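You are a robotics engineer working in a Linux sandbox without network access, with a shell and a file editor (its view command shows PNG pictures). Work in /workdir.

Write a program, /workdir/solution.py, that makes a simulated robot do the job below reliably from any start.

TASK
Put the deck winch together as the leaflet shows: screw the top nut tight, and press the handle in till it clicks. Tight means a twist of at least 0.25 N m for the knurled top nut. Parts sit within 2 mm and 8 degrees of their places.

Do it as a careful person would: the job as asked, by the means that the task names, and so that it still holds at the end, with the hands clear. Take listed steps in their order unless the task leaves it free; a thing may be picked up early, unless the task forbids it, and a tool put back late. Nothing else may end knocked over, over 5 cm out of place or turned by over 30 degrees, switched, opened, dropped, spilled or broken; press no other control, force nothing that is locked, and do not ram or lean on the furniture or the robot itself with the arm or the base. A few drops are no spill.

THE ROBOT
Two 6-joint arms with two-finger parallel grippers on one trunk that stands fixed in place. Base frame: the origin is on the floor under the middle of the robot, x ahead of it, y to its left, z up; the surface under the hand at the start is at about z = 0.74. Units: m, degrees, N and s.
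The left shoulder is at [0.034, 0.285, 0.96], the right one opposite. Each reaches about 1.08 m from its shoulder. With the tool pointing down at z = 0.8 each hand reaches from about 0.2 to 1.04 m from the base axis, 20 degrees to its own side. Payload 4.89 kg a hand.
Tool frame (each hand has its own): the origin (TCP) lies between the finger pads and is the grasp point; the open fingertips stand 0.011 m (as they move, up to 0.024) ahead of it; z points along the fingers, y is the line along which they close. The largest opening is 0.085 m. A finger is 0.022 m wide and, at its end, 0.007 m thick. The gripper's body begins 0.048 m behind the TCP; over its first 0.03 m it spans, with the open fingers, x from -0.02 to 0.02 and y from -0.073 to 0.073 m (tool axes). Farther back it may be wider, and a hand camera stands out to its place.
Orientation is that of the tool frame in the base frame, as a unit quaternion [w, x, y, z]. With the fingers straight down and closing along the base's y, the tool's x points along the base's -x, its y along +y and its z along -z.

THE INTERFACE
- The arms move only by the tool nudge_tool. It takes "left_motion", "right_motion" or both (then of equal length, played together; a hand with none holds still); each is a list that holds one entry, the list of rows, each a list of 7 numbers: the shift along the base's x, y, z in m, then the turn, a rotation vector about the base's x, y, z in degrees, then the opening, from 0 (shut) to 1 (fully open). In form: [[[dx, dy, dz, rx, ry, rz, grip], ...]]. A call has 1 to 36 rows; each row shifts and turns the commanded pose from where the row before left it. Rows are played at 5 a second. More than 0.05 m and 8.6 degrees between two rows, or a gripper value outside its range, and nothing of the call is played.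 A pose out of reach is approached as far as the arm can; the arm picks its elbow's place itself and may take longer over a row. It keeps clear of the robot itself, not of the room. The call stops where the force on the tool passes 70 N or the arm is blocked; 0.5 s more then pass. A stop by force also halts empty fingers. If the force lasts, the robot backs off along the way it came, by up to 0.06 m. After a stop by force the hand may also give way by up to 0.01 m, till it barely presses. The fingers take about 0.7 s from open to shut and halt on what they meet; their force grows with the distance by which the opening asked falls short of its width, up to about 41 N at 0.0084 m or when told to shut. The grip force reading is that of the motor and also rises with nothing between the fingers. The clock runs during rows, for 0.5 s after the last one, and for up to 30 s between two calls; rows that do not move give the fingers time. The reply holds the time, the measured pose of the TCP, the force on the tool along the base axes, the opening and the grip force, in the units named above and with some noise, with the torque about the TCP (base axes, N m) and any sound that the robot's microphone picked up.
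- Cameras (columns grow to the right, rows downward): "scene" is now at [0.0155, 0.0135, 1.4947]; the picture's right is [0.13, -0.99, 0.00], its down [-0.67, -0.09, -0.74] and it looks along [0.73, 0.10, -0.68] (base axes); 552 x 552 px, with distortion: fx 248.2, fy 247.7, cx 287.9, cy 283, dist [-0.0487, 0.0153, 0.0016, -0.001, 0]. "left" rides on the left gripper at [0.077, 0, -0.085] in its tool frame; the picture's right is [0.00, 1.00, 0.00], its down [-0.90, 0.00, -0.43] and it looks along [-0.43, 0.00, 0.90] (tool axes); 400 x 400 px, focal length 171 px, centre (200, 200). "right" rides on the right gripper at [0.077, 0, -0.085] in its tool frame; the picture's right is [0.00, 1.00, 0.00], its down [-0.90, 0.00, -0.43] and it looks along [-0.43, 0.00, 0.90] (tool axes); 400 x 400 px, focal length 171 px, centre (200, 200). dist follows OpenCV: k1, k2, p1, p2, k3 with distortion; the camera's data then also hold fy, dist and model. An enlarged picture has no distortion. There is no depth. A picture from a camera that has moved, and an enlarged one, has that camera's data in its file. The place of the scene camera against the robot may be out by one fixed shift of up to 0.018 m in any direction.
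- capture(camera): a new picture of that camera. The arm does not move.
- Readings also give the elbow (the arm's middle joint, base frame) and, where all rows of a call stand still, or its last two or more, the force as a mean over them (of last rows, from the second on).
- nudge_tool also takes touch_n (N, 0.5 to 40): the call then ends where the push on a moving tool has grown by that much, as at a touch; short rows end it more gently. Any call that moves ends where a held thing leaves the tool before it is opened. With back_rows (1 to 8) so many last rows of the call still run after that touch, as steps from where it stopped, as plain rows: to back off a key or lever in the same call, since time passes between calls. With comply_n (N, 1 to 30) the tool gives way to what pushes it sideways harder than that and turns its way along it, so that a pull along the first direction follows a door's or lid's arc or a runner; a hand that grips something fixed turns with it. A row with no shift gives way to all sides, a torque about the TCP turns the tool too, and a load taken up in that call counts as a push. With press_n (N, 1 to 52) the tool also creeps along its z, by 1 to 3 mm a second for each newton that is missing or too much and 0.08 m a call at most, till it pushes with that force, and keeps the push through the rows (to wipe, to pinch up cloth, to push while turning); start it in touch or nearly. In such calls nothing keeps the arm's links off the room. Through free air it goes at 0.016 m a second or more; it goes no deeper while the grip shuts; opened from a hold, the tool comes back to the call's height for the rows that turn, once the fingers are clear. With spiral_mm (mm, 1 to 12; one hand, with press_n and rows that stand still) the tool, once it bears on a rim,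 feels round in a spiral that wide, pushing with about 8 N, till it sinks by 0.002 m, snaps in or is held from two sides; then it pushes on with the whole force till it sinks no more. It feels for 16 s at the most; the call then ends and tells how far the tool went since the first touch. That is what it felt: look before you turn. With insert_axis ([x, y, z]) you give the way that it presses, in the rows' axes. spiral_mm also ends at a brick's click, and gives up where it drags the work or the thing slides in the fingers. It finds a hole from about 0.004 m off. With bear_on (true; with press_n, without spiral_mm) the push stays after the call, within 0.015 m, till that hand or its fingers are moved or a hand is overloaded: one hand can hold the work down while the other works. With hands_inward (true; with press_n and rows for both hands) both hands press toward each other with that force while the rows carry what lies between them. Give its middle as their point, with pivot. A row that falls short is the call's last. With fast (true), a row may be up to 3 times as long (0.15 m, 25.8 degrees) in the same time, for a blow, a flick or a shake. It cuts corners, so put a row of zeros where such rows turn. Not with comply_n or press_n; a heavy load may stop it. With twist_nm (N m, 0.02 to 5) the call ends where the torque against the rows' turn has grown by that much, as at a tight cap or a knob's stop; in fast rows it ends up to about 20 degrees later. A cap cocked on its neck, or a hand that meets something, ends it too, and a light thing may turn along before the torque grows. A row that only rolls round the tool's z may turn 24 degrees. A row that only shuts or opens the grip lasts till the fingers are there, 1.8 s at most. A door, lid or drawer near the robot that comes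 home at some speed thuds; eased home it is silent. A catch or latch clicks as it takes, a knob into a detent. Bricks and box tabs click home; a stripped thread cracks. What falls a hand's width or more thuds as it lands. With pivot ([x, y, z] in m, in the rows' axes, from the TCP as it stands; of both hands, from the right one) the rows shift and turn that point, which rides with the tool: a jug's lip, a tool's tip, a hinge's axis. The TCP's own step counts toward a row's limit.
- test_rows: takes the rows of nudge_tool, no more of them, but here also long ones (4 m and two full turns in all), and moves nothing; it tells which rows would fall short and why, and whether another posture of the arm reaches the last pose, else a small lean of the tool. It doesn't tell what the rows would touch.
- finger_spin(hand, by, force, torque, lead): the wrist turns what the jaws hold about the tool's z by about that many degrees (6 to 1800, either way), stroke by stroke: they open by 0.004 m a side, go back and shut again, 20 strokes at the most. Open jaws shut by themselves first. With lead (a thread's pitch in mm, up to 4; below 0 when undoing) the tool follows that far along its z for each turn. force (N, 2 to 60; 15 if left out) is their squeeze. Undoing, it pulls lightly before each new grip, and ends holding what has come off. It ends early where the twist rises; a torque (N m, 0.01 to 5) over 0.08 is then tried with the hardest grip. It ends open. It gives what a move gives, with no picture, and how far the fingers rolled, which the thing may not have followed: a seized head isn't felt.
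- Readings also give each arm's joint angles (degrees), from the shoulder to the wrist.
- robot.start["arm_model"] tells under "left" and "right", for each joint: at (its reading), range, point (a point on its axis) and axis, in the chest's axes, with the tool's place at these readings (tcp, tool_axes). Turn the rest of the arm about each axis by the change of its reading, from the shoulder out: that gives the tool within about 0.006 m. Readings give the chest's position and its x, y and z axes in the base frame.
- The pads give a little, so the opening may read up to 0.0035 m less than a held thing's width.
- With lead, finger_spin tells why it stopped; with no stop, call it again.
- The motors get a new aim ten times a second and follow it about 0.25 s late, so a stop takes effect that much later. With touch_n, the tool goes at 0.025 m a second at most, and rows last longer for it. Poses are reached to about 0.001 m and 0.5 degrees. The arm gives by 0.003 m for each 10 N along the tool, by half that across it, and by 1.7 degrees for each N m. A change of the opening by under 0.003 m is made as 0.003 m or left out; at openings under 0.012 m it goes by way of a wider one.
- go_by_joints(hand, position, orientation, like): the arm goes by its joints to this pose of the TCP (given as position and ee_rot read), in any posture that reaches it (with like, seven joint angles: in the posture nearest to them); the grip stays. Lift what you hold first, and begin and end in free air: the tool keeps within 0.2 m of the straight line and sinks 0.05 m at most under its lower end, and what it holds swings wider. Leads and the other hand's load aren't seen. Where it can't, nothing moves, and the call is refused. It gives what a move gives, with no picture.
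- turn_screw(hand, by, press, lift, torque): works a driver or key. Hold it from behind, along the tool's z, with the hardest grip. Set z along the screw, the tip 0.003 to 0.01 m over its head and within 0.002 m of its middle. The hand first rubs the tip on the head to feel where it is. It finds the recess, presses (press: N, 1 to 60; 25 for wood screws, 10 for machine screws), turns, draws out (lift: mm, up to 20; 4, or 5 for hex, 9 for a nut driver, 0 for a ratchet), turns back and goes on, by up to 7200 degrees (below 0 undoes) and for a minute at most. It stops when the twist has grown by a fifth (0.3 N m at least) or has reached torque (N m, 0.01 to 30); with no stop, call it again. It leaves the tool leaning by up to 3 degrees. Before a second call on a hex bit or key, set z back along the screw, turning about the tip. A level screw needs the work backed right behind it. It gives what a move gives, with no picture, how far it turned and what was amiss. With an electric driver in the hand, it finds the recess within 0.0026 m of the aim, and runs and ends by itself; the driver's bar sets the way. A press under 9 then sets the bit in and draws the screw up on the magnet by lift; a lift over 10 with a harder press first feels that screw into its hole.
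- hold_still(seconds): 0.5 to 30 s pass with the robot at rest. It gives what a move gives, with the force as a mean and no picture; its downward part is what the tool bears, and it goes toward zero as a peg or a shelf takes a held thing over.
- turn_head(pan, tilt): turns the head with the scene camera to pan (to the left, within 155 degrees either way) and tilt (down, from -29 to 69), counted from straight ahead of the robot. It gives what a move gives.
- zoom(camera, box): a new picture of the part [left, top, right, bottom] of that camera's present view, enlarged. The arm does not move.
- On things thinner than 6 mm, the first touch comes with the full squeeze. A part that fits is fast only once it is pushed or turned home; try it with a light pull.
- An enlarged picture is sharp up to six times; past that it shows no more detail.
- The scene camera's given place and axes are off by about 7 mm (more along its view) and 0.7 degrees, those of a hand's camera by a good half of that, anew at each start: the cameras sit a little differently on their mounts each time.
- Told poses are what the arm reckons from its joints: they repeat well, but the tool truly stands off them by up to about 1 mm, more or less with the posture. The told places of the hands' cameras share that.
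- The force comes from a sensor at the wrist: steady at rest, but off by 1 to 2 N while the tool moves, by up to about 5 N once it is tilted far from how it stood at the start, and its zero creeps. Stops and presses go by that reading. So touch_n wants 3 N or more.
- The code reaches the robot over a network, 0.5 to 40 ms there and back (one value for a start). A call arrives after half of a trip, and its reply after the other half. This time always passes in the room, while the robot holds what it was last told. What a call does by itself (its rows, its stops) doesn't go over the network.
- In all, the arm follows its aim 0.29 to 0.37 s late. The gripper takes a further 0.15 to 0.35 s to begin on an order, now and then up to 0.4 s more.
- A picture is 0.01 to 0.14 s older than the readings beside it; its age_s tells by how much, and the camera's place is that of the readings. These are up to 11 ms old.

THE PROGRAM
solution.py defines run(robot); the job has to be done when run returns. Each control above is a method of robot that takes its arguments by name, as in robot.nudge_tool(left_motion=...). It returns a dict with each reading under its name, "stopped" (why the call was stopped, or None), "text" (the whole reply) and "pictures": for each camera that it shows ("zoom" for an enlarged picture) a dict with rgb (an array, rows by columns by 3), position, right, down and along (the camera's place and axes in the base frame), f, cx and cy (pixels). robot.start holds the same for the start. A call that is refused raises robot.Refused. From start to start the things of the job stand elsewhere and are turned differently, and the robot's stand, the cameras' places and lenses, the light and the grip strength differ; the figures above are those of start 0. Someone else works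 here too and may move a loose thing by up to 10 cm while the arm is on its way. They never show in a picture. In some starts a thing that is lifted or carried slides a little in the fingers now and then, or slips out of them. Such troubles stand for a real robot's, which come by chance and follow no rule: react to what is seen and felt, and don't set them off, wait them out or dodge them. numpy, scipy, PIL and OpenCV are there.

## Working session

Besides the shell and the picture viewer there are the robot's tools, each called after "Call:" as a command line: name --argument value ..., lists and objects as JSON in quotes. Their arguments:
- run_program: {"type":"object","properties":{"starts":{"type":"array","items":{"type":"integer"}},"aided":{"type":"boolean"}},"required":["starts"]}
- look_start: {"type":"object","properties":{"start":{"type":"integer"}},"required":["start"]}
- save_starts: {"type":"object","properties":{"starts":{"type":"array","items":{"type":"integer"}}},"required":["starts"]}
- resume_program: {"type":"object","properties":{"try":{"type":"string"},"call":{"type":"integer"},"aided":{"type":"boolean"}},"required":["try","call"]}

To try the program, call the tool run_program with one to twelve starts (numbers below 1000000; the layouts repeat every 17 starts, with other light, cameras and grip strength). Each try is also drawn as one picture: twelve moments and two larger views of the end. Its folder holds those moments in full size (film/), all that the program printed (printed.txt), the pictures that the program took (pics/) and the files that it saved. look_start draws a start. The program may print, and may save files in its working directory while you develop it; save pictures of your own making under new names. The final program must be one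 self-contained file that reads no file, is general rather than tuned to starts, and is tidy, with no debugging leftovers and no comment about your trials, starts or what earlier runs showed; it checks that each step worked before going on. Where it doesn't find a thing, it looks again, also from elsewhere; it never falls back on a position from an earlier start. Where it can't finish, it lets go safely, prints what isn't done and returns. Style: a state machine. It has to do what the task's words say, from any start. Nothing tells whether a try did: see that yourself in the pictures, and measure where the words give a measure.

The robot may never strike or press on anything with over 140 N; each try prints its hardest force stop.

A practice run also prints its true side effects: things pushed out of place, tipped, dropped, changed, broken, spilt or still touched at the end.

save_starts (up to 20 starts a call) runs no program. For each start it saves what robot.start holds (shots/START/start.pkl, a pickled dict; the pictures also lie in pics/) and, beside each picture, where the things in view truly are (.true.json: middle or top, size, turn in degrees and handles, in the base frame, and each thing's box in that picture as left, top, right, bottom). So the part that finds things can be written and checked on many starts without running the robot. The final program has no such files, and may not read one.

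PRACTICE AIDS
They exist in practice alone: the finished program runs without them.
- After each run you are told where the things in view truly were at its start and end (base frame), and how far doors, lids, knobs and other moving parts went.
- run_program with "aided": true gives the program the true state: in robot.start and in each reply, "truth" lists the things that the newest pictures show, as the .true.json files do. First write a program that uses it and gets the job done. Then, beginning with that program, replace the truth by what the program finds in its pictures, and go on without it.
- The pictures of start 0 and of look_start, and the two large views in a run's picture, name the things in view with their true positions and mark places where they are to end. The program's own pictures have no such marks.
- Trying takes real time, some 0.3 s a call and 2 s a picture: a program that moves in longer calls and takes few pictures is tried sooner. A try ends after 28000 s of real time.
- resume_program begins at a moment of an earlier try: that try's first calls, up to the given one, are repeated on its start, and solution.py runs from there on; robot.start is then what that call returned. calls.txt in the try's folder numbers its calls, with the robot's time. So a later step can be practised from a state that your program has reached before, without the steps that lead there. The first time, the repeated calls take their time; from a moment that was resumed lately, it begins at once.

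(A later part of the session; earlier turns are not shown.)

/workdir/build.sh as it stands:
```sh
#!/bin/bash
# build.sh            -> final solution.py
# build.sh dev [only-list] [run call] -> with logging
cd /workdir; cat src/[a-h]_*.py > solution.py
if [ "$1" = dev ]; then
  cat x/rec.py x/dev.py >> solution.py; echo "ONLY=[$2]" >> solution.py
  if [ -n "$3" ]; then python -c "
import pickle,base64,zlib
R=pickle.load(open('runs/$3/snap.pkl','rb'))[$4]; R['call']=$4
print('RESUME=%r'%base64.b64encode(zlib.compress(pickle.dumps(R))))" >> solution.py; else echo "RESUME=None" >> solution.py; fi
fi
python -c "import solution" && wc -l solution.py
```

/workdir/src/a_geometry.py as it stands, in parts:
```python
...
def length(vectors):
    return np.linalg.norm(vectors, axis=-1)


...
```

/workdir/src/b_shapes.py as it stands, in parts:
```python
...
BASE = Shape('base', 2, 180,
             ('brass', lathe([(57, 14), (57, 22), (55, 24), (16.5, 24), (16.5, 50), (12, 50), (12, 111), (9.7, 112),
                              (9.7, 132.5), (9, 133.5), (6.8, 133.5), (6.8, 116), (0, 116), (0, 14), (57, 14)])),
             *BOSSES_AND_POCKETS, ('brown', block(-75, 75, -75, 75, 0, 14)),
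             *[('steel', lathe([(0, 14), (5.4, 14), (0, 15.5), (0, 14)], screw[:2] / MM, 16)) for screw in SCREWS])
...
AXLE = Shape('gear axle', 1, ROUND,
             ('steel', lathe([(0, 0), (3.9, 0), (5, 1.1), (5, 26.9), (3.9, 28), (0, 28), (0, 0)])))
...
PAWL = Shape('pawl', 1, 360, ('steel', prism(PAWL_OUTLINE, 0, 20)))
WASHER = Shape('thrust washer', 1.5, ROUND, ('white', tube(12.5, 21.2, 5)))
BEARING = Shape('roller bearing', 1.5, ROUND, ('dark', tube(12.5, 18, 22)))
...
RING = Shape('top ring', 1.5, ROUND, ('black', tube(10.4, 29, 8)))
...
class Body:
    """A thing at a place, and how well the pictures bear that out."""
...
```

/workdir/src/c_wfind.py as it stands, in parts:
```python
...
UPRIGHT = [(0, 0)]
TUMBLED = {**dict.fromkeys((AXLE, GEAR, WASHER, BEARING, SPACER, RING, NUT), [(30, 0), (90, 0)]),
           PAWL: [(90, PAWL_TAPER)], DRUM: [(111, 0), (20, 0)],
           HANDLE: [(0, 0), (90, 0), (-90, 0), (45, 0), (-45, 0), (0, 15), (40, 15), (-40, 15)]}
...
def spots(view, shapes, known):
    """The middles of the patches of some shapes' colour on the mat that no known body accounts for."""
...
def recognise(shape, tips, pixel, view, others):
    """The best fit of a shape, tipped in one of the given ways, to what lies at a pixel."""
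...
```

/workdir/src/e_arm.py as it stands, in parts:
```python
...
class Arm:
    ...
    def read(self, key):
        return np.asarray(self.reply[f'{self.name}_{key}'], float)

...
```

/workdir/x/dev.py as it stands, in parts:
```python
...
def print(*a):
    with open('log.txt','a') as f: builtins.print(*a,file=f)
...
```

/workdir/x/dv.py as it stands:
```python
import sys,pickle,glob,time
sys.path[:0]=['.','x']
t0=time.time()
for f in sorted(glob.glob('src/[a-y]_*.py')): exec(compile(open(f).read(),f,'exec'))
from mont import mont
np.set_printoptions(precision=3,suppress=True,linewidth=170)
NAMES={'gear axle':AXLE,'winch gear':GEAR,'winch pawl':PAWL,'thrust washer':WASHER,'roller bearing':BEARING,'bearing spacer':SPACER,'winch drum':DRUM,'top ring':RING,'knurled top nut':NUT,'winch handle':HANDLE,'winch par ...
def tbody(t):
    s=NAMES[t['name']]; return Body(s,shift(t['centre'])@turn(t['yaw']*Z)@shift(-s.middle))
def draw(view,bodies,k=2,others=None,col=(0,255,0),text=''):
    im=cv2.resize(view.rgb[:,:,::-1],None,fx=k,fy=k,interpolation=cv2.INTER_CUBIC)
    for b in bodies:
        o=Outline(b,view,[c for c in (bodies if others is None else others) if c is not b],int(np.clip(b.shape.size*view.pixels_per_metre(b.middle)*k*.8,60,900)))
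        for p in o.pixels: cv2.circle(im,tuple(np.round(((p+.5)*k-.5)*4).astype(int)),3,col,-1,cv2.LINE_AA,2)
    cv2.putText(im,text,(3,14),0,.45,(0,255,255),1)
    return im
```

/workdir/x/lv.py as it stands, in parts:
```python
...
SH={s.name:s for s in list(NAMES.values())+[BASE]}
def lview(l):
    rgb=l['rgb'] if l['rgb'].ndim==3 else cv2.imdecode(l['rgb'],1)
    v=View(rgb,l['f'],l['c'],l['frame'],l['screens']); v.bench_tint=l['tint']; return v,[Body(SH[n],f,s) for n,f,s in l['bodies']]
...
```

```bash
cd /workdir && cat src/g_plan.py
```

```text
# ---------------------------------------------------------------- the leaflet's steps, and how to hold each part

@dataclass(eq=False)
class Grasp:
    """A pose of the tool in a part's frame, the part's width between the pads, and how poor a hold that is.

    A part that may swivel as the pads close on it can end up narrower by its give.
    """
    frame: np.ndarray
    width: float
    cost: float = 0.0
    give: float = 0.0


LEANS = ((0, 0), (0, 5), (3, 6), (10, 0), (20, 3), (30, 6), (38, 7), (46, 7), (55, 7))


def pinches(width, low, at=0, azimuths=(0,), leans=LEANS, cost=0.0, lie=np.eye(4), give=0):
    """Grasps across an upright line of a part, with the pads' lowest corner so many mm above its foot.

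    Each lean of the tool comes with the mm by which that line passes the middle of the fingertips.
    """
    grasps = []
    for azimuth, (lean, aside) in itertools.product(azimuths, sorted({*leans, *((-a, -b) for a, b in leans)})):
        height = low + (11 * np.sign(lean) - aside) * np.sin(np.radians(lean))
        tips = shift(np.array([at, 0, height]) * MM) @ sight_line(azimuth, lean)
        frame = inverse(lie) @ tips @ shift([-aside * MM, 0, -fingertip(width * MM)])
        grasps.append(Grasp(frame, width * MM, cost + abs(lean) / 60 + abs(aside) / 30, give * MM))
    return grasps


def on_its_side(roll, middle):
    """The pose of a part rolled about its x, with the section at so many mm of its height brought to the origin."""
    return turn(roll * X) @ shift(-middle * MM * Z)


LOW_LEANS = ((0, 0), (0, 7.5), (20, -4), (20, 7.5), (35, -6))
PAWL_ON_FLANK = turn(PAWL_TAPER * Y) @ on_its_side(90, 10)
GRASPS = {
    AXLE: [*pinches(10, 12.5), *pinches(10, 17, cost=0.3), *pinches(10, 6, leans=[(32, -6.3), (44, -5.5)], cost=0.5),
           *pinches(10, -3.8, 0, [0], LOW_LEANS, 0.3, turn(90 * Z) @ on_its_side(90, 14)),
           *pinches(28, -3.8, 0, [0], LOW_LEANS, 0.4, on_its_side(90, 14))],
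    GEAR: pinches(28.2, 2.5, azimuths=[15]),
    PAWL: [*pinches(17.6, 10, 4.25, (90, -90)), *pinches(9, 8, 0, (0, 180), cost=0.5),
           *pinches(17.6, 15, 4.25, (90, -90), [(0, 0)], cost=0.6), *pinches(9, 15, 0, (0, 180), [(0, 0)], cost=1),
           *pinches(17.2, 2.8, 4.25, (73.5, 106.5, -73.5, -106.5), [(32, -7.9)], cost=1),
           *pinches(17, 6, 4.2, (65, 115, -65, -115), cost=1, give=8),
           *pinches(14, 6, 3.6, (40, 140, -40, -140), cost=1.2, give=5),
           *pinches(9.6, 6, 0, (16.5, 163.5, -16.5, -163.5), cost=1),
           *pinches(20, -3.8, 1, (0, 180), LOW_LEANS, 0.3, PAWL_ON_FLANK),
           *pinches(17.2, -4.2, 4, (90, -90), LOW_LEANS, 1, PAWL_ON_FLANK)],
    WASHER: pinches(42.5, 0),
    BEARING: [*pinches(36, 6), *pinches(36, 13, cost=0.1)],
    SPACER: pinches(34, 2.5),
    DRUM: [*pinches(60, 66), *pinches(60, 66, leans=[(60, 7)], cost=0.5)],
    RING: pinches(58, 1.5),
    NUT: pinches(39.5, 2.5),
    HANDLE: [*pinches(20.5, 19, 55, (0, 180)),
             *pinches(26.4, 60, CRANK, (90, -90), [(0, 0), (20, 0), (35, 0), (46, 0), (55, 0)], 0.6),
             *[grasp for roll, low, at in itertools.product((90, -90), (-9, -3), (65, 90, 115))
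               for grasp in pinches(12, low, at, (0, 180), LEANS, abs(at - 90) / 80 + (low + 9) / 20, on_its_side(roll, 29))]]}
POOREST_FOR_SEATING = {NUT: 0, PAWL: 0.99}


@cache
def likenesses(shape):
    """The turns that leave a part looking the same."""
    spins = [turn(degrees * Z) for degrees in range(0, 360, shape.period or 15)]
    return spins if shape in (DRUM, HANDLE) else spins + [turn_about(shape.middle, 180 * X) @ spin for spin in spins]


@dataclass(eq=False)
class Goal:
    """Where a part is to be put, how far above that it starts to go in or on, and what is left to do from there."""
    body: Body
    entry: float = 0.0
    cost: float = 0.0


@dataclass(eq=False)
class Step:
    """A part's seat on the base, and the height at which it starts to go in or on, in mm."""
    shape: Shape
    place: tuple
    mouth: float = 133.5
    yaw: float = 0

    def goal(self, base):
        seat = Body(self.shape, base.frame @ shift(np.array(self.place) * MM) @ turn(self.yaw * Z))
        return Goal(seat, (self.mouth - self.place[2]) * MM)


STEPS = [Step(AXLE, (0, 32, 24), 34), Step(AXLE, (0, -32, 24), 34),
         Step(GEAR, (0, 32, 34), 52), Step(GEAR, (0, -32, 34), 52),
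         Step(PAWL, (33, 0, 24), 32, -90), Step(PAWL, (-33, 0, 24), 32, 90),
         Step(WASHER, (0, 0, 50)), Step(BEARING, (0, 0, 55)), Step(SPACER, (0, 0, 77)), Step(BEARING, (0, 0, 89)),
         Step(DRUM, (0, 0, 25)), Step(RING, (0, 0, 113)), Step(NUT, (0, 0, 121.3)), Step(HANDLE, (0, 0, 116), yaw=-90)]
HOVER = 0.025


@dataclass
class Stance:
    """A pose of the tool at a part, how far the jaws can open there, and how awkward it is."""
    tool: np.ndarray = None
    opening: float = 0.0
    cost: float = np.inf

    def __bool__(self):
        return self.tool is not None


@dataclass
class Transfer:
    """A way to take a part and put it somewhere else."""
    arm: Arm = None
    grasp: Grasp = None
    goal: Goal = None
    pick: Stance = None
    put: Stance = None
    cost: float = np.inf

    def __bool__(self):
        return self.arm is not None


def best_stance(arm, clutter, body, grasp, rise, slacks, bound=np.inf):
    """The least awkward way for a hand to come straight down on a grasp of a body, if one costs less than the bound."""
    best = Stance(cost=bound)
    tools = [tool for likeness in likenesses(body.shape) if (tool := body.frame @ likeness @ grasp.frame)[2, 2] < -0.4]
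    for cost, tool in sorted(((arm.reluctance(tool), tool) for tool in tools), key=lambda option: option[0]):
        if cost >= best.cost:
            break
        lifted = [shift(height * Z) @ tool for height in np.linspace(0, rise, int(rise / 0.02) + 2)]
        postures = [solve(place, arm.side) for place in lifted]
        if (clutter.hand_height(tool, grasp.width) < 0.4 * MM
                or not all(in_limits(joints) and clutter.arm_gap(joints, arm.side) > 0.012 for joints in postures)):
            continue
        cost += 0.5 * (clutter.distance(carry(lifted[-1], np.linspace(0.3, 1, 12)[:, None] * MOUNT[:3, 3])) < 6 * MM)
        for rank, slack in enumerate(slacks):
            opening, gap = min(grasp.width + slack, WIDEST), np.inf
            for place, width in [(place, opening) for place in lifted] + [(tool, grasp.width)]:
                gap = min(gap, clutter.hand_gap(place, width))
                total = cost + 0.25 * rank + 0.6 * ramp(gap, 4 * MM, MM)
                if gap < 0.7 * MM or total >= best.cost:
                    break
            else:
                best = Stance(tool, opening, total)
    return best


def pick_stance(arm, clutter, part, grasp, bound=np.inf):
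    return best_stance(arm, clutter, part, grasp, 2 * HOVER, (0.016, 0.010, 0.005), bound)


def put_stance(arm, clutter, goal, grasp, bound=np.inf):
    return best_stance(arm, clutter, goal.body, grasp, goal.entry + HOVER, (0.007,), bound)


def best_transfer(clutter, part, goals):
    """The best way for either arm to carry a part to one of the goals in one hold."""
    best = Transfer()
    for grasp, arm in itertools.product(sorted(GRASPS[part.shape], key=lambda grasp: grasp.cost), clutter):
        if pick := pick_stance(arm, clutter[arm], part, grasp, best.cost - grasp.cost - 0.05):
            for goal in goals:
                too_poor = goal.entry and grasp.cost > POOREST_FOR_SEATING.get(part.shape, np.inf)
                spent = grasp.cost + pick.cost + goal.cost
                if not too_poor and (put := put_stance(arm, clutter[arm], goal, grasp, best.cost - spent - 0.05)):
                    best = Transfer(arm, grasp, goal, pick, put, spent + put.cost)
    return best


def free_spot(bench, part):
    """A place on the bench, within reach of both hands, with room round it for a part."""
    places = np.array(list(itertools.product(np.arange(0.5, 0.72, 0.02), np.arange(-0.24, 0.25, 0.02), [TABLE])))
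    room = KDTree(np.concatenate([body.points[::5, :2] for body in bench.bodies(part)])).query(places[:, :2])[0]
    return places[(np.minimum(room, part.shape.size / 2 + 0.07) - 0.1 * length(places - bench.base.middle)).argmax()]


def as_it_lies(part, spot):
    """Goals that leave a part tipped as it is, at a spot and headed in various ways."""
    foot = np.r_[part.middle[:2], part.points[:, 2].min()]
    return [Goal(part.moved(shift(spot) @ turn(yaw * Z) @ shift(-foot))) for yaw in range(0, 360, 30)]


def standing(part, spot):
    """Goals at which a part stands upright at a spot."""
    return [Goal(Body(part.shape, shift(spot) @ turn(yaw * Z))) for yaw in range(0, max(part.shape.period, 1), 45)]


def in_socket(seat):
    """Goals at which the handle stands in its socket but still points elsewhere."""
    return [Goal(Body(HANDLE, seat.body.frame @ turn(yaw * Z)), seat.entry) for yaw in range(-180, 0, 30)]


def plan(bench, part, seat):
    """The next transfer on a part's way to its seat, with as few halts on that way as may be."""
    clutter = {arm: bench.clutter(arm, part) for arm in bench.arms}
    spot, goals = free_spot(bench, part), [seat]
    for halts in [], in_socket(seat) if part.shape is HANDLE else standing(part, spot), as_it_lies(part, spot):
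        for halt in halts:
            halt.cost = 1 + best_transfer(clutter, halt.body, goals).cost
        goals += [halt for halt in halts if halt.cost < np.inf]
        if transfer := best_transfer(clutter, part, goals):
            return transfer
    return plan_removal(bench, part)


def plan_removal(bench, part):
    """A transfer that takes a part to a free spot, in whatever attitude that may be done."""
    spot = free_spot(bench, part)
    clutter = {arm: bench.clutter(arm, part) for arm in bench.arms}
    upright = [] if part.shape is HANDLE else standing(part, spot)
    return best_transfer(clutter, part, upright) or best_transfer(clutter, part, as_it_lies(part, spot))


def overhangs(body, part):
    """Whether some of a body lies over a part."""
    undersides, tops = (one.points[one.shape.normals @ one.frame[2, :3] * sign > 0.5] for one, sign in ((body, -1), (part, 1)))
    distances, nearest = KDTree(tops[:, :2]).query(undersides[:, :2])
    return ((distances < part.shape.spacing / 2) & (undersides[:, 2] > tops[nearest, 2] - 2 * MM)).sum() > 5


def obstacle(bench, part):
    """The loose thing that keeps the hands from a part, if it is a loose one."""
    clutter = {arm: bench.clutter(arm, *bench.loose) for arm in bench.arms}
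    free = best_transfer(clutter, part, [Goal(part)])
    gaps = {body: Clutter([body], TRUNK).hand_gap(free.pick.tool, free.pick.opening)
            for body in bench.loose if free and body is not part}
    return min((body for body in gaps if gaps[body] < 0.01), key=gaps.get, default=None)
```

```bash
cd /workdir && cat src/h_job.py x/dev.py x/rec.py x/s.sh
```

```text
# ---------------------------------------------------------------- the state machine

CALIBRATION_SIGHTS = [(0, 0), (60, 30), (0, 62), (-50, 15), (-95, 45), (-160, 15)]
DOWN = [0, 0, -1]
NUT_TORQUE = 0.42
PATIENCE = 16
MOST_TURNS = 400


class Assembly:
    """The job as a state machine: each state is a method that returns the next state, or None at the end."""

    def __init__(self, robot):
        self.robot, self.bench = robot, Bench(robot)
        self.steps = list(STEPS)
        self.setbacks = 0
        self.last_place = self.part = self.transfer = None
        self.gauged = self.fastened = False

    @property
    def arm(self):
        return self.transfer.arm

    @property
    def shape(self):
        return self.steps[0].shape

    @property
    def seat(self):
        return self.steps[0].goal(self.bench.base)

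    def run(self):
        state = self.find_base
        for turns in itertools.count():
            if not state:
                break
            try:
                state = state() if turns < MOST_TURNS else self.finish()
            except (Trouble, self.robot.Refused) as trouble:
                state = self.setback(trouble, self.recover)
        if self.steps:
            print('Not done:', ', '.join(step.shape.name for step in self.steps))
        else:
            print('The winch is together, its nut is tight and its handle has clicked in.')

    def try_again(self, state):
        self.setbacks += 1
        return state if self.setbacks < PATIENCE else self.finish

    def setback(self, reason, remedy):
        print(f'Setback: {reason}.')
        return self.try_again(remedy)

    # ---- getting to know the bench

    def find_base(self):
        for arm in self.bench.arms:
            self.bench.park(arm)
        any(self.bench.overview(pan, tilt) for pan, tilt in ((0, 43), (12, 48), (-12, 38)))
        return self.calibrate if self.bench.base else self.setback('the winch base is not in sight', self.find_base)

    def calibrate(self):
        sightings = [sighting for arm in self.bench.arms for yaw, tilt in CALIBRATION_SIGHTS
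                     for sighting in self.bench.sight_screws(arm, yaw + 20 * self.setbacks, tilt)]
        if not self.bench.calibrate(sightings):
            return self.setback('the base was not seen well enough', self.find_base)
        self.bench.survey()
        return self.search

    def search(self):
        self.bench.search([step.shape for step in self.steps], self.last_place)
        if self.bench.lying(self.shape):
            return self.locate
        self.bench.mirages.clear()
        self.setbacks += 3
        return self.setback(f'no {self.shape.name} is in sight', self.search)

    # ---- fetching a part

    def locate(self):
        if not self.bench.lying(self.shape):
            return self.search
        guess = self.bench.lying(self.shape)[0]
        self.last_place = guess.middle
        self.part = self.bench.study(guess)
        if not self.part:
            return self.setback(f'the {self.shape.name} is not where it was seen', self.search)
        if self.shape is HANDLE and length(self.part.frame[:3, 3] - self.seat.body.frame[:3, 3]) < 0.011:
            if apart(self.part, self.seat.body)[1] > 7:
                return self.swing_handle
            return self.next_step if self.fastened else self.press_handle
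        if (self.fastened or self.shape is not NUT) and close_to(self.part, self.seat.body, 1.8 * MM, 6):
            return self.next_step
        if any(overhangs(body, self.part) for body in self.bench.loose if body is not self.part):
            return self.make_room
        self.transfer = plan(self.bench, self.part, self.seat)
        return self.approach if self.transfer else self.make_room

    def make_room(self):
        """Takes away a loose part that lies on the wanted one or in the hand's way."""
        on_top = [body for body in self.bench.loose if body is not self.part and overhangs(body, self.part)]
        guess = on_top[0] if on_top else obstacle(self.bench, self.part)
        self.part = guess and self.bench.study(guess)
        self.transfer = self.part and plan_removal(self.bench, self.part)
        return self.approach if self.transfer else self.setback(f'no hand gets at the {self.shape.name}', self.locate)

    def approach(self):
        arm, part, pick = self.arm, self.part, self.transfer.pick
        arm.tried += [solve(stance.tool, arm.side) for stance in (pick, self.transfer.put)]
        arm.set_opening(pick.opening)
        self.bench.go(arm, shift(2 * HOVER * Z) @ pick.tool)
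        view, others = arm.photograph(part.middle, part.shape.size + 0.02, colour_weight=0.3), self.bench.bodies(part)
        if Outline(part, view, others).share > 0.4:
            seen = refine(part, [view], freedom((5, 5, 0), (0, 0, 0), view.frame), others)
            if seen.score < LIKELY or not close_to(seen, part, 2.5 * MM, 5):
                return self.setback(f'the {part.shape.name} has moved', self.locate)
        return self.grasp

    def grasp(self):
        arm, part, grasp = self.arm, self.part, self.transfer.grasp
        tool = self.transfer.pick.tool
        if arm.glide(tool, 0.004, touch_n=6) and arm.tool[2, 3] > tool[2, 3] + 2 * MM:
            raise Trouble(f'the fingers met something on the way to the {part.shape.name}')
        if part.shape is PAWL and angle(part.axis, Z) > 80 and abs(part.axis @ tool[:3, 1]) < 0.5:
            arm.glide(shift(-3 * MM * Z) @ tool, MM / 2, touch_n=3)  # its thin tip lies flat on the bench
        arm.set_opening(grasp.width - 0.012)
        if not -4 * MM - grasp.give < arm.width - grasp.width < 2 * MM:
            raise Trouble(f'the fingers did not close on the {part.shape.name}')
        load = Body(part.shape, inverse(arm.tool) @ tool @ inverse(grasp.frame))
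        arm.load = load.moved(shift((within(grasp.frame, part.shape.middle) - load.middle) * Y))
        self.bench.loose.remove(part)
        self.transfer.put.tool = self.transfer.put.tool @ inverse(arm.load.frame @ grasp.frame)
        self.gauged = False
        arm.rise(2 * HOVER)
        return self.carry

    def carry(self):
        """Brings the part over its goal, and there checks how it sits in the fingers."""
        arm, goal = self.arm, self.transfer.goal
        self.bench.go(arm, shift((goal.entry + HOVER) * Z) @ self.transfer.put.tool)
        if not goal.entry:
            return self.set_down
        trusted = self.gauged or arm.load.shape is not HANDLE and self.bench.load_unmoved(arm)
        return self.insert if trusted else self.gauge

    def gauge(self):
        """Measures a part that may have slid in the fingers, and suits the hand's pose to it."""
        arm, self.gauged = self.arm, True
        if arm.load.shape is not HANDLE:
            self.bench.go(arm, shift(free_spot(self.bench, arm.held) + 0.08 * Z - arm.held.middle) @ arm.tool)
        load = self.bench.gauge_load(arm)
        if load.score < 0.8 * LIKELY:
            raise Trouble(f'the {load.shape.name} does not show well in the hand')
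        arm.load = load
        put = put_stance(arm, self.bench.clutter(arm), self.transfer.goal, Grasp(inverse(load.frame), self.transfer.grasp.width))
        if not put:
            raise Trouble(f'the {load.shape.name} has slid too far in the fingers')
        self.transfer.put = put
        return self.carry

    # ---- putting it in place

    def height(self):
        """How far the held part is above its goal."""
        return self.arm.tool[2, 3] - self.transfer.put.tool[2, 3]

    def lower(self, height, step):
        """Goes straight down till the part is at a height over its goal; tells whether it touched before."""
        drop = height - self.height()
        return drop < -MM / 2 and self.arm.glide(shift(drop * Z) @ self.arm.true(self.arm.aim), step, touch_n=4)

    def let_go(self):
        arm, goal = self.arm, self.transfer.goal
        self.part, arm.load = goal.body.moved(shift(max(self.height(), 0) * Z)), None
        self.bench.loose.insert(0, self.part)
        arm.set_opening(self.transfer.put.opening)
        arm.rise(goal.entry + HOVER - self.height())

    def set_down(self):
        self.arm.glide(shift(6 * MM * Z) @ self.transfer.put.tool, 0.004, touch_n=4) or self.lower(-6 * MM, MM)
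        self.let_go()
        return self.try_again(self.locate)

    def insert(self):
        arm, entry = self.arm, self.transfer.goal.entry
        deep_enough = 8.5 * MM if self.shape in (NUT, HANDLE) else 4 * MM
        touched = arm.glide(shift((entry + 3 * MM) * Z) @ self.transfer.put.tool, 0.004, touch_n=4)
        for width in 2, 3, 4, None:
            touched = touched or self.lower(entry - 3 * MM, MM) or self.lower(6 * MM, 3 * MM) or self.lower(-3 * MM, MM)
            if self.height() < deep_enough or not width:
                break
            arm.play([STILL] * 4, press_n=9, spiral_mm=width, insert_axis=DOWN)
            touched = False
        if self.height() > deep_enough:
            arm.rise(entry + HOVER - self.height())
            return self.setback(f'the {self.shape.name} does not go in', self.put_aside if self.gauged else self.gauge)
        if self.shape is NUT:
            return self.screw_nut
        self.let_go()
        return self.locate if self.shape is HANDLE else self.inspect

    def sits(self):
        """Whether the hand's camera shows the part in its seat."""
        seat, others = self.seat.body, self.bench.bodies(self.part)
        view = self.arm.photograph(seat.middle, seat.shape.size + 0.03, colour_weight=0.4)
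        turns = [Body(seat.shape, seat.frame @ turn(yaw * Z)) for yaw in ((0, 10, 20) if seat.shape is GEAR else [0])]
        seen = best_of(refine(guess, [view], freedom((0, 0, 20), (5, 5, 20)), others) for guess in turns)
        return seen.score > LIKELY and close_to(seen, seat, 1.8 * MM, 6)

    def inspect(self):
        if not self.sits():
            return self.setback(f'the {self.shape.name} does not show in its seat', self.locate)
        return self.next_step

    def screw_nut(self):
        arm = self.arm
        arm.play([STILL] * 4, press_n=5)
        arm.load = None
        for _ in range(3):
            if arm.order(self.robot.finger_spin, hand=arm.name, by=720, force=20, torque=NUT_TORQUE, lead=2)['stopped']:
                break
        self.fastened = 'torque asked' in (arm.reply['stopped'] or '')
        self.transfer.put.opening = arm.width
        self.let_go()
        return self.inspect if self.fastened else self.setback('the nut did not come tight', self.locate)

    def swing_handle(self):
        """Turns the handle, which stands loose in its socket, to point as the leaflet shows."""
        seat, part = self.seat.body, self.part
        swing = wrap(heading(seat.frame[:3, 0]) - heading(part.frame[:3, 0]))
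        hub = pinches(30, 21, leans=[(0, 0)], azimuths=(0, 180))
        options = [(max(strain(solve(tool, arm.side)) for tool in arc), arm, arc)
                   for arm in self.bench.arms for grasp in hub for whole in (swing, swing - 360 * np.sign(swing))
                   for start in [shift(part.frame[:3, 3]) @ turn(heading(part.frame[:3, 0]) * Z) @ grasp.frame]
                   for arc in [[turn_about(seat.frame[:3, 3], degrees * Z) @ start
                                for degrees in np.linspace(0, whole, int(abs(whole) / 5) + 2)]] if abs(whole) < 200]
        cost, arm, arc = min(options, key=lambda option: option[0])
        if cost == np.inf:
            raise Trouble('no hand can turn the handle')
        arm.set_opening(0.046)
        self.bench.go(arm, shift(2 * HOVER * Z) @ arc[0])
        arm.glide(arc[0], 0.004, touch_n=6)
        arm.set_opening(0.02)
        arm.follow(arc[1:], twist_nm=1)
        arm.set_opening(0.046)
        self.bench.loose[self.bench.loose.index(part)] = part.moved(arm.tool @ inverse(arc[0]))
        arm.rise(2 * HOVER)
        return self.try_again(self.locate)

    def press_handle(self):
        """Presses on the hub with shut fingers till the handle clicks in."""
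        crown = carry(self.part.frame, [-2 * MM, 0, 39 * MM])
        options = [(strain(solve(shift(HOVER * Z) @ tool, arm.side)) + abs(np.sin(np.radians(yaw - 90))) / 5, arm, tool)
                   for arm in self.bench.arms for yaw in range(0, 360, 30)
                   for tool in [shift(crown + fingertip(0) * Z) @ sight_line(yaw, 0)]]
        _, arm, tool = min(options, key=lambda option: option[0])
        self.transfer = Transfer(arm)
        arm.set_opening(0)
        self.bench.go(arm, shift(HOVER * Z) @ tool)
        arm.glide(shift(-0.01 * Z) @ tool, 0.002, touch_n=4)
        for force in 20, 35, 45, 52, 52:
            arm.play([STILL] * 8, press_n=force)
            self.fastened = any(sound in arm.reply['text'] for sound in ('snap', 'click'))
            if self.fastened:
                break
        arm.rise(HOVER + 0.01)
        return self.locate if self.fastened else self.setback('the handle did not click in', self.locate)

    def next_step(self):
        print(f'The {self.shape.name} is in place.')
        self.bench.loose.remove(self.part)
        self.bench.fitted.append(self.seat.body)
        self.steps.pop(0)
        self.setbacks, self.fastened = 0, False
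        for arm in self.bench.arms:
            arm.tried.clear()
        return self.locate if self.steps else self.finish

    # ---- when something goes wrong, and at the end

    def recover(self):
        """Frees the hands: a part still held is put down, one that is gone is looked for."""
        for arm in self.bench.arms:
            if arm.load and arm.width > arm.opening + 4 * MM:
                return self.put_aside
            if arm.load:
                self.last_place, arm.load = arm.held.middle, None
                if length((self.last_place - self.seat.body.middle)[:2]) < 0.01:
                    self.bench.loose.insert(0, self.seat.body)  # it may have fallen into its seat
            if arm.width > arm.opening + 2 * MM:
                arm.set_opening(arm.width + 0.008)
            if arm.tool[2, 3] < TABLE + 0.06:
                arm.rise(2 * HOVER)
        if self.bench.doubt:
            return self.find_base
        return self.search if len(self.bench.loose) < len(self.steps) else self.locate

    def put_aside(self):
        """Carries the held part to a free spot, to be taken anew from there."""
        arm, clutter = self.arm, self.bench.clutter(self.arm)
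        held, spot = Grasp(inverse(arm.load.frame), arm.width), free_spot(self.bench, arm.held)
        goals = [] if arm.load.shape is HANDLE else standing(arm.held, spot)
        for choice in goals, as_it_lies(self.part, spot), as_it_lies(arm.held, spot):
            options = [(put, goal) for goal in choice if (put := put_stance(arm, clutter, goal, held))]
            if options:
                put, goal = min(options, key=lambda option: option[0].cost)
                self.transfer = Transfer(arm, held, goal, put=put)
                self.bench.go(arm, shift(HOVER * Z) @ put.tool)
                return self.set_down
        raise Trouble(f'there is no way to put the {arm.load.shape.name} down')

    def finish(self):
        """Lets go of whatever is still held, on a support, and takes the hands clear."""
        for arm in self.bench.arms:
            try:
                if arm.load:
                    arm.glide(shift((TABLE - arm.held.points[:, 2].min()) * Z) @ arm.tool, 0.003, touch_n=4)
                    arm.load = None
                    arm.set_opening(arm.width + 0.008)
                    arm.rise(2 * HOVER)
                self.bench.park(arm)
            except (Trouble, self.robot.Refused) as trouble:
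                print(f'The {arm.name} arm stays where it is: {trouble}.')


def run(robot):
    Assembly(robot).run()

def _wrap(cls,name,after=None,before=None):
    f=getattr(cls,name,None)
    if not f: return
    def g(self,*a,**k):
        if before: before(self,*a,**k)
        r=f(self,*a,**k)
        if after: after(self,r,*a,**k)
        return r
    g.__name__=name; setattr(cls,name,g)
import builtins,traceback
def print(*a):
    with open('log.txt','a') as f: builtins.print(*a,file=f)
LIMIT=2400; T0=time.time(); JOB=[None]; STATE=['']; SNAP={}; FITS=[]; SEEN={}
def _tr(b):
    T=[t for t in (JOB[0].robot.truth or []) if NAMES.get(t['name']) is b.shape]
    if not T: return ''
    t=min(T,key=lambda t:length(t['centre']-b.middle)); return 'err %s tt %d'%(((b.middle-t['centre'])/MM).round(1),t['tilt'])
def _b(b): return 'None' if not b else '%s %.2f %s yaw %.0f tilt %.0f'%(b.shape.name,b.score,(b.middle/MM).round(1),heading(b.frame[:3,0]),angle(b.axis,Z))
def _pack(B): return [(b.shape.name,b.frame,b.score) for b in B if b]
def _state(name):
    def f(s):
        STATE[0]=name; print('[%d t%.0f r%.0f c%.0f] %s %s'%(s.robot.n,max(a.reply['t'] for a in s.bench.arms),time.time()-T0,time.process_time(),name,s.steps[0].shape.name if s.steps else ''))
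        if name in('locate','search'):
            b=s.bench; SNAP[s.robot.n]=dict(state=name,n=len(s.steps),base=b.base.frame,lists=[_pack(x) for x in(b.furniture,b.loose,b.fitted,b.mirages)],last=s.last_place,df=(b.doubt,b.floor),
                arms=[dict(mount=a.mount,joint_errors=a.joint_errors,stand=a.stand,bench_tint=a.bench_tint,opening=a.opening,aim=a.aim,reply={k:v for k,v in a.reply.items() if k not in('pictures','truth','arm_model')}) for a in b.arms])
        if name=='approach': t=s.transfer; print('   plan',t.arm.name,'pick lean %.0f put lean %.0f'%(angle(t.pick.tool[:3,2],-Z),angle(t.put.tool[:3,2],-Z)),'w %.1f cost %.2f %.2f %.2f goal %.1f'%(t.grasp.width/MM,t.grasp.cost,t.pick.cost,t.put.cost,t.goal.cost),_b(t.goal.body) if t.goal.cost else '')
    return f
for _n in 'find_base calibrate search locate approach grasp carry gauge set_down insert inspect screw_nut unscrew_nut swing_handle press_handle make_room recover put_aside finish'.split():
    _wrap(Assembly,_n,before=_state(_n))
def _photo(s,v,*a,**k):
    LOG.append(dict(tag='%s#%d'%(STATE[0],s.robot.n),rgb=cv2.imencode('.png',v.rgb)[1].ravel(),f=v.focal,c=v.centre,frame=v.frame,told=v.told,arm=s.name,w=s.width,screens=v.screens,tint=v.bench_tint,cw=v.colour_weight,bodies=[],known=_pack(JOB[0].bench.bodies()),truth=s.robot.truth,held=_pack([s.held] if s.load else []))); v.log=LOG[-1]
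_wrap(Arm,'photograph',_photo)
def _study(s,r,p):
    print('   study',_b(r),_tr(r or p))
    for l in LOG[SEEN['n']:]: l['bodies']=_pack([r or p])
_wrap(Bench,'study',_study,lambda *a:SEEN.update(n=len(LOG)))
def _lu(s,r,arm):
    b=best_of(FITS[-2:]); print('   load',r,'%.2f %s'%(b.score,diff(b.moved(inverse(arm.tool)),arm.load)),'nominal',_tr(arm.held)); LOG[-1]['bodies']=_pack([b])
_wrap(Bench,'load_unmoved',_lu)
def _gl(s,r,arm):
    print('   gauged %.2f %s'%(r.score,diff(r,arm.load)),_tr(r.moved(arm.tool)))
    for l in LOG[-4:]:
        if l['tag'].startswith('gauge'): l['bodies']=_pack([r.moved(arm.tool)])
_wrap(Bench,'gauge_load',_gl)
def _se(s,r,*a):
    for b in s.furniture+s.loose:
        if not hasattr(b,'said'): b.said=1; print('   known',_b(b),getattr(b,'tr',''))
_wrap(Bench,'search',_se)
def _sv(s,r):
    for l,b in zip(LOG[-len(s.furniture):],s.furniture): l['bodies']=_pack([b]); l['tag']='survey'
    print('   survey',['%.2f'%b.score for b in FITS[-4:]])
_wrap(Bench,'survey',_sv)
_wrap(Bench,'overview',lambda s,r,*a:print('   overview',[_b(b) for b in s.bodies()]))
_wrap(Bench,'calibrate',lambda s,r,S:print('   cal',r,len(S),(s.base.frame[:3,3]/MM).round(1),'%.2f'%heading(s.base.frame[:3,0]),*[np.r_[(a.mount-MOUNT)[:3,3]/MM,a.stand[2,3]/MM] for a in s.arms]))
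def _order(s,r,c,**k):
    if STATE[0] in('grasp','insert','screw_nut','unscrew_nut','press_handle','set_down','swing_handle','make_room') and len(k)>1 or r['stopped'] or 'heard' in r['text']:
        t=JOB[0].transfer; st=t and (t.pick if STATE[0]=='grasp' else t.put)
        rep(s,' '.join('%s=%s'%(a[:6],b) for a,b in k.items() if 'motion' not in a and a not in('insert_axis','hand')),st.tool if st else None)
_wrap(Arm,'order',_order)
_wrap(Arm,'follow',lambda s,r,T,**k:r and 'short' in r and rep(s,'SHORT %s'%s.joints.round(),T[-1]))
_refine=refine
def refine(*a):
    r=_refine(*a); FITS.append(r); del FITS[:-4]; return r
_take=take_stock
def take_stock(w,V,k):
    r=_take(w,V,k)
    for b in r: b.tr=_tr(b)
    if len(V)==1 and hasattr(V[0],'log') and STATE[0]=='search':
        V[0].log['bodies']=_pack(r); V[0].log['tag']+=' '+w[0].name; V[0].log['wanted']=[x.name for x in w]
    return r
def _sits(s,r):
    b=best_of(FITS[-3:] if s.shape is GEAR else FITS[-1:]); LOG[-1]['bodies']=_pack([b]); print('   sits',r,'%.2f'%b.score,diff(b,s.seat.body),_tr(s.seat.body))
_wrap(Assembly,'sits',_sits)
def run(robot):
    robot=Spy(robot)
    if RESUME:
        import base64,zlib
        R=pickle.loads(zlib.decompress(base64.b64decode(RESUME))); robot.n=R['call']
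        robot.start={**R['arms'][0]['reply'],'pictures':{h:dict(rgb=np.zeros((400,400,3),np.uint8),f=171.4,cx=200,cy=200) for h in('left','right')}}
    job=JOB[0]=Assembly(robot)
    if RESUME:
        b=job.bench; SH={s.name:s for s in NAMES.values()}
        b.base=Body(BASE,R['base']); b.furniture,b.loose,b.fitted,b.mirages=[[Body(SH[n],f,s) for n,f,s in x] for x in R['lists']]; b.doubt,b.floor=R['df']
        for a,d in zip(b.arms,R['arms']): a.__dict__.update(d)
        job.steps=STEPS[-R['n']:]; job.last_place=R['last']; job.find_base=getattr(job,R['state'])
    if ONLY:
        f=job.locate
        def first():
            job.steps=[STEPS[i] for i in ONLY if i>=0]; job.locate=f; return f if job.steps else None
        job.locate=first
    try: job.run()
    except Exception: print(traceback.format_exc()); builtins.print(traceback.format_exc()[-600:])
    finally: save(); pickle.dump(SNAP,open('snap.pkl','wb')); builtins.print('left',len(job.steps))

import pickle,time
np.set_printoptions(precision=2,suppress=True,linewidth=200)
NAMES={'gear axle':AXLE,'winch gear':GEAR,'winch pawl':PAWL,'thrust washer':WASHER,'roller bearing':BEARING,'bearing spacer':SPACER,'winch drum':DRUM,'top ring':RING,'knurled top nut':NUT,'winch handle':HANDLE,'winch parts board':BOARD,'handle rest':REST,'leaflet':LEAFLET}
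def tbody(t):
    s=NAMES[t['name']]; return Body(s,shift(t['centre'])@turn(t['yaw']*Z)@shift(-s.middle))
class Spy:
    def __init__(s,r): s._r=r; s.start=r.start; s.Refused=r.Refused; s.truth=r.start.get('truth'); s.n=0
    def __getattr__(s,k):
        def f(**a):
            o=getattr(s._r,k)(**a); s.n+=1
            if o.get('truth'): s.truth=o['truth']
            if 'left the tool' in (o.get('stopped') or ''): print('   DROP',s.n,o['stopped'][:40],o['left_position'],o['right_position'],o['left_gripper_width'],o['right_gripper_width'])
            if time.time()-T0>LIMIT: raise RuntimeError('watchdog')
            return o
        return f
LOG=[]
def rec(tag,v,*bodies):
    LOG.append(dict(tag=tag,rgb=v.rgb,f=v.focal,c=v.centre,frame=v.frame,screens=v.screens,tint=v.bench_tint,bodies=[(b.shape.name,b.frame,b.score) for b in bodies]))
def save(): pickle.dump(LOG,open('log.pkl','wb'))
def rep(arm,tag,ref=None):
    l=arm.reply; extra=[x for x in l['text'].split('\n') if x and not x.startswith(('left','right','chest','head','t:'))]
    d=arm.tool[:3,3]/MM if ref is None else np.r_[(arm.tool[:3,3]-ref[:3,3])/MM,turn_between(ref,arm.tool)]
    print('  ',arm.robot.n,tag,d,'F',arm.read('wrist_force'),'M',arm.read('moment'),'w %.1f'%(arm.width/MM),arm.read('grip_force'),[x.replace('the force on the tool changed by as much as was asked','TOUCH').split('; the commanded')[0] for x in extra] or '')
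def diff(a,b): return np.r_[(a.middle-b.middle)/MM,turn_between(b.frame,a.frame)]
#!/bin/bash
# short view of a log
grep -v "touch_\|\] \(grasp\|carry\|inspect\|approach\|insert\|recover\)\|is in place\|overview" runs/$1/log.txt | cut -c1-${2:-170}
```

```bash
cd /workdir && grep -n "^BEARING\|'dark'\|'black'" -A1 keep/v014.py | head -40; cat x/bs.py x/f1.py x/tv.py x/lv.py; ls runs | tail -30
```

```text
211:BEARING = Shape('roller bearing', 1.5, ROUND,
212:                ('black', tube(12.5, 18, 2)), ('steel', tube(12.5, 18, 20, 2)), ('black', tube(12.5, 18, 22, 20)))
213-SPACER = Shape('bearing spacer', 1.5, ROUND, ('red', tube(12.5, 17, 12)))
--
217:RING = Shape('top ring', 1.5, ROUND, ('black', tube(10.4, 29, 8)))
218-NUT = Shape('top nut', 1.5, ROUND, ('gold', tube(10.2, 19.5, 12)))
--
265:           'black': ((-9, -8, -0.45, -0.2), (0, 0.1, 0.33, 0.45), NEUTRAL),
266-           'steel': ((-0.65, -0.4, 8, 9), (0.06, 0.13, 0.32, 0.45), NEUTRAL),
--
523:GREYS = ('black', 'steel', 'white', 'paper')
524-LIKELY, SURE = 0.45, 0.7
__name__='x'
exec(open('/workdir/x/lv.py').read())
import os
if not os.path.exists('/tmp/bear.pkl'):
    S=[]
    for run in sorted(glob.glob('runs/01[34]_*')):
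        L=pickle.load(open(f'{run}/log.pkl','rb')); n=0
        for i,l in enumerate(L):
            if re.search('^(inspect|locate).*bearing',l['tag']+' '+' '.join(b[0] for b in l['bodies'])) and n<8: n+=1; l['run']=run[5:]+':%d'%i; S.append(l)
    pickle.dump(S,open('/tmp/bear.pkl','wb'))
S=pickle.load(open('/tmp/bear.pkl','rb'))
S=[l for l in S if l["bodies"][0][0]=="roller bearing"]; V=[]
for l in S:
    v,B=lview(l); b=B[0]
    others=[Body(SH[n],f,s) for n,f,s in l['known']]; others=[o for o in others if (o.shape is BASE or length(o.middle-b.middle)>.008) and length(o.middle-b.middle)<.15]
    kind=('seat' if b.middle[2]>.79 else 'lying' if angle(b.axis,Z)>45 else 'table')+('-top' if angle(b.middle-v.eye,-Z)<12 else '-obl')
    V.append((kind,v,b,others))
def test(shape):
    import collections; D=collections.defaultdict(list)
    for kind,v,b,others in V:
        w=v.shrunk(b,260); f=fit(Body(shape,b.frame),[w],ON_THE_LEVEL,others,(3,2)); o=Outline(f,w,others)
        D[kind].append([*o.agreement()[:,0],o.share,f.score])
    for k in sorted(D): print('  ',k,len(D[k]),'mean',np.mean(D[k],0).round(2),'min',np.min(D[k],0).round(2))
def mk(t=2,ro=17.4,ri=13,R=18,r=12.5): return Shape('roller bearing',1.5,ROUND,('black',tube(r,R,t)),('black',tube(r,R,22,22-t)),('steel',lathe([(ro,t),(ro,22-t)])),('steel',lathe([(ri,22-t),(ri,t)])))
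exec(open('/workdir/x/col.py').read().split("if __name__")[0])
ims=[]
def report(F,B):
    for f in F:
        t=min((b for b in B if b.shape is f.shape),key=lambda b:length(b.middle-f.middle),default=f)
        print('  ',f.shape.name,'%.2f'%f.score,(f.middle-t.middle)/MM,'yaw %.0f tilt %.0f'%(wrap(heading(f.frame[:3,0])-heading(t.frame[:3,0]),f.shape.period or 1),angle(f.axis,Z)))
if __name__=='__main__':
  for s in (1,3,8):
    V,B=views(s); t=time.time()
    sc=V[-2]; print(sc.balance())
    F=take_stock([BASE,BOARD,REST,LEAFLET,LEAFLET],[sc],[]); print(time.time()-t); report(F,B); ims.append(draw(sc,F,1.2))
    T=[v for v in V if v.tag=='tile']
    for h in('left','right'):
        k=None
        for v in T:
            if v.h==h: k=v.balance(k)
    K=[b for b in B if b.shape not in GRASPS]
    F=take_stock([DRUM,SPACER,HANDLE],T,K);print(time.time()-t)
    F+=take_stock([NUT,GEAR,GEAR,RING,BEARING,BEARING,WASHER,AXLE,AXLE,PAWL,PAWL],T,K+F);print(time.time()-t); report(F,B)
  mont(ims,'v/a.png',3)
# top-view mosaic of sweep tiles: run(s), half-size
__name__='x'
exec(open('/workdir/x/lv.py').read())
ims=[]
for run in sys.argv[1:]:
    L=pickle.load(open(f'runs/{run}/log.pkl','rb'))
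    base=[f for n,f,_ in L[20]['known'] if n=='base'][0]
    xs=np.arange(.34,-.3,-.0014); ys=np.arange(.3,-.55,-.0014)
    P=np.stack(np.meshgrid(xs,ys,indexing='ij'),-1); P=np.dstack([P,0*P[...,0]+.01])+base[:3,3]
    M=np.zeros(P.shape,np.uint8); best=np.full(P.shape[:2],9.)
    for l in L[12:24]:
        v,_=lview(l); px,d=v.project(P); q=length(P[...,:2]-v.eye[:2]); ok=v.holds(px)&(q<best)&v.visible(P.reshape(-1,3)).reshape(q.shape)
        M[ok]=sample(v.rgb,px)[ok]; best[ok]=q[ok]
    ims.append(M[:,:,::-1].copy())
mont(ims,'v/a.png',2)
exec(open('/workdir/x/dv.py').read())
import re
SH={s.name:s for s in list(NAMES.values())+[BASE]}
def lview(l):
    rgb=l['rgb'] if l['rgb'].ndim==3 else cv2.imdecode(l['rgb'],1)
    v=View(rgb,l['f'],l['c'],l['frame'],l['screens']); v.bench_tint=l['tint']; return v,[Body(SH[n],f,s) for n,f,s in l['bodies']]
if __name__=='__main__':
    L=pickle.load(open(f'runs/{sys.argv[1]}/log.pkl','rb'))
    I=[i for i,l in enumerate(L) if re.search(sys.argv[2],l['tag'])]
    if len(sys.argv)>5: I=[i for i in I if int(sys.argv[5])<=i<int(sys.argv[6])]
    ims=[]
    for i in I:
        v,B=lview(L[i]); k=int(sys.argv[4])/v.width
        ims.append(draw(v,B[:1],k,others=B,text=f"{i} {L[i]['tag']} "+(f"{B[0].score:.2f}" if B else '')))
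    mont(ims,'v/a.png',int(sys.argv[3]))
010_start6
010_start9
011_start1
011_start2
011_start6
012_start1
012_start14
012_start2
012_start6
012_start9
013_start0
013_start1
013_start10
013_start2
013_start3
013_start4
013_start5
013_start6
013_start9
014_start0
014_start10
014_start11
014_start12
014_start13
014_start15
014_start16
014_start3
014_start5
014_start7
014_start8
```

```bash
cd /workdir && ./build.sh dev && cat > x/sp.py <<'E'
__name__='x'
exec(open('/workdir/x/lv.py').read())
import multiprocessing as mp
def one(run):
    L=pickle.load(open(f'{run}/log.pkl','rb'))
    V=[lview(l)[0] for l in L[12:24]]
    S=pickle.load(open(f'{run}/snap.pkl','rb')); s=[S[k] for k in sorted(S) if S[k]['state']=='locate'][0]
    K=[Body(BASE,s['base'])]+[Body(SH[n],f,c) for x in s['lists'][:2] for n,f,c in x]
    T=[b for b in K if b.shape in (BEARING,RING)]
    K=[b for b in K if b.shape not in (BEARING,RING,WASHER,AXLE,PAWL)]
    out=run
    for shapes in [BEARING,RING],[RING,BEARING]:
        P=[(v,p) for v in V for p in spots(v,shapes,K)]
        out+='\n  %s n=%d '%(shapes[0].cue,len(P))
        for sh,tips in (BEARING,UPRIGHT),(RING,UPRIGHT),(BEARING,TUMBLED[BEARING]):
            R=[recognise(sh,tips,p,v,K) for v,p in P]
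            true=[max([r.score for r in R if length(r.middle-t.middle)<.012],default=0) for t in T if t.shape is sh]
            false=sorted([r.score for r in R if all(length(r.middle-t.middle)>.03 for t in T)])[::-1][:2]
            out+=' | %s T%s F%s'%(sh.name[:3],np.round(true,2),np.round(false,2))
    return out
import os
runs=sorted(glob.glob('runs/014_*'))
for r in runs:
    if os.fork()==0: print(one(r),flush=True); os._exit(0)
for r in runs: os.wait()
E
head -5 x/dv.py; nproc; time OMP_NUM_THREADS=1 python x/sp.py
```

```text
1928 solution.py
import sys,pickle,glob,time
sys.path[:0]=['.','x']
t0=time.time()
for f in sorted(glob.glob('src/[a-y]_*.py')): exec(compile(open(f).read(),f,'exec'))
from mont import mont
2
runs/014_start0
  dark n=52  | rol T[0.94 0.95] F[0.34 0.32] | top T[1.01] F[0.25 0.19] | rol T[0.8  0.82] F[0.64 0.53]
  black n=42  | rol T[0.93 0.96] F[0.26 0.24] | top T[1.01] F[0.26 0.13] | rol T[0.81 0.83] F[0.55 0.54]
runs/014_start16
  dark n=61  | rol T[0.96 0.9 ] F[0.44 0.42] | top T[0.99] F[0.2  0.17] | rol T[0.8  0.79] F[0.65 0.62]
  black n=44  | rol T[0.96 0.93] F[0.38 0.37] | top T[0.99] F[0.18 0.18] | rol T[0.76 0.8 ] F[0.65 0.64]
runs/014_start8
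  dark n=61  | rol T[0.98 0.97] F[0.3  0.25] | top T[0.96] F[0.31 0.28] | rol T[0.74 0.84] F[0.47 0.45]
  black n=46  | rol T[0.98 0.97] F[0.2 0.2] | top T[0.96] F[0.31 0.25] | rol T[0.74 0.83] F[0.43 0.43]
runs/014_start12
  dark n=60  | rol T[0.95 0.95] F[0.34 0.33] | top T[0.99] F[0.29 0.25] | rol T[0.82 0.78] F[0.62 0.52]
  black n=53  | rol T[0.97 0.95] F[0.35 0.34] | top T[0.99] F[0.3  0.28] | rol T[0.83 0.77] F[0.55 0.5 ]
runs/014_start11
  dark n=65  | rol T[0.97 0.98] F[0.36 0.34] | top T[1.] F[0.22 0.21] | rol T[0.79 0.83] F[0.62 0.62]
  black n=49  | rol T[0.96 0.99] F[0.29 0.26] | top T[1.] F[0.28 0.19] | rol T[0.83 0.84] F[0.66 0.65]
runs/014_start5
  dark n=68  | rol T[0.98 0.97] F[0.43 0.4 ] | top T[0.99] F[0.21 0.21] | rol T[0.86 0.77] F[0.6  0.55]
  black n=49  | rol T[0.98 0.96] F[0.4 0.4] | top T[0.99] F[0.16 0.15] | rol T[0.86 0.79] F[0.65 0.62]
runs/014_start13
  dark n=64  | rol T[0.96 0.93] F[0.37 0.3 ] | top T[0.92] F[0.28 0.25] | rol T[0.83 0.82] F[0.66 0.59]
  black n=54  | rol T[0.93 0.93] F[0.3 0.3] | top T[0.93] F[0.21 0.17] | rol T[0.84 0.82] F[0.75 0.58]
runs/014_start10
  dark n=69  | rol T[0.99 0.95] F[0.35 0.32] | top T[1.01] F[0.3  0.24] | rol T[0.86 0.85] F[0.55 0.53]
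  black n=50  | rol T[0.99 0.95] F[0.3 0.3] | top T[1.02] F[0.27 0.25] | rol T[0.85 0.85] F[0.59 0.52]
runs/014_start7
  dark n=68  | rol T[0.97 0.95] F[0.39 0.39] | top T[0.98] F[0.21 0.19] | rol T[0.82 0.81] F[0.63 0.63]
  black n=52  | rol T[0.96 0.94] F[0.39 0.38] | top T[1.01] F[0.2  0.19] | rol T[0.81 0.83] F[0.6 0.6]
runs/014_start3
  dark n=68  | rol T[0.95 0.95] F[0.27 0.26] | top T[1.] F[0.2  0.19] | rol T[0.8  0.88] F[0.5 0.5]
  black n=56  | rol T[0.96 0.95] F[0.28 0.27] | top T[1.01] F[0.28 0.18] | rol T[0.83 0.87] F[0.53 0.51]
runs/014_start15
  dark n=71  | rol T[0.97 0.91] F[0.41 0.4 ] | top T[0.96] F[0.35 0.24] | rol T[0.83 0.82] F[0.68 0.66]
  black n=60  | rol T[0.97 0.9 ] F[0.36 0.35] | top T[0.96] F[0.36 0.26] | rol T[0.83 0.82] F[0.7  0.65]
real	3m19.820s
user	6m27.286s
sys	0m3.614s
```

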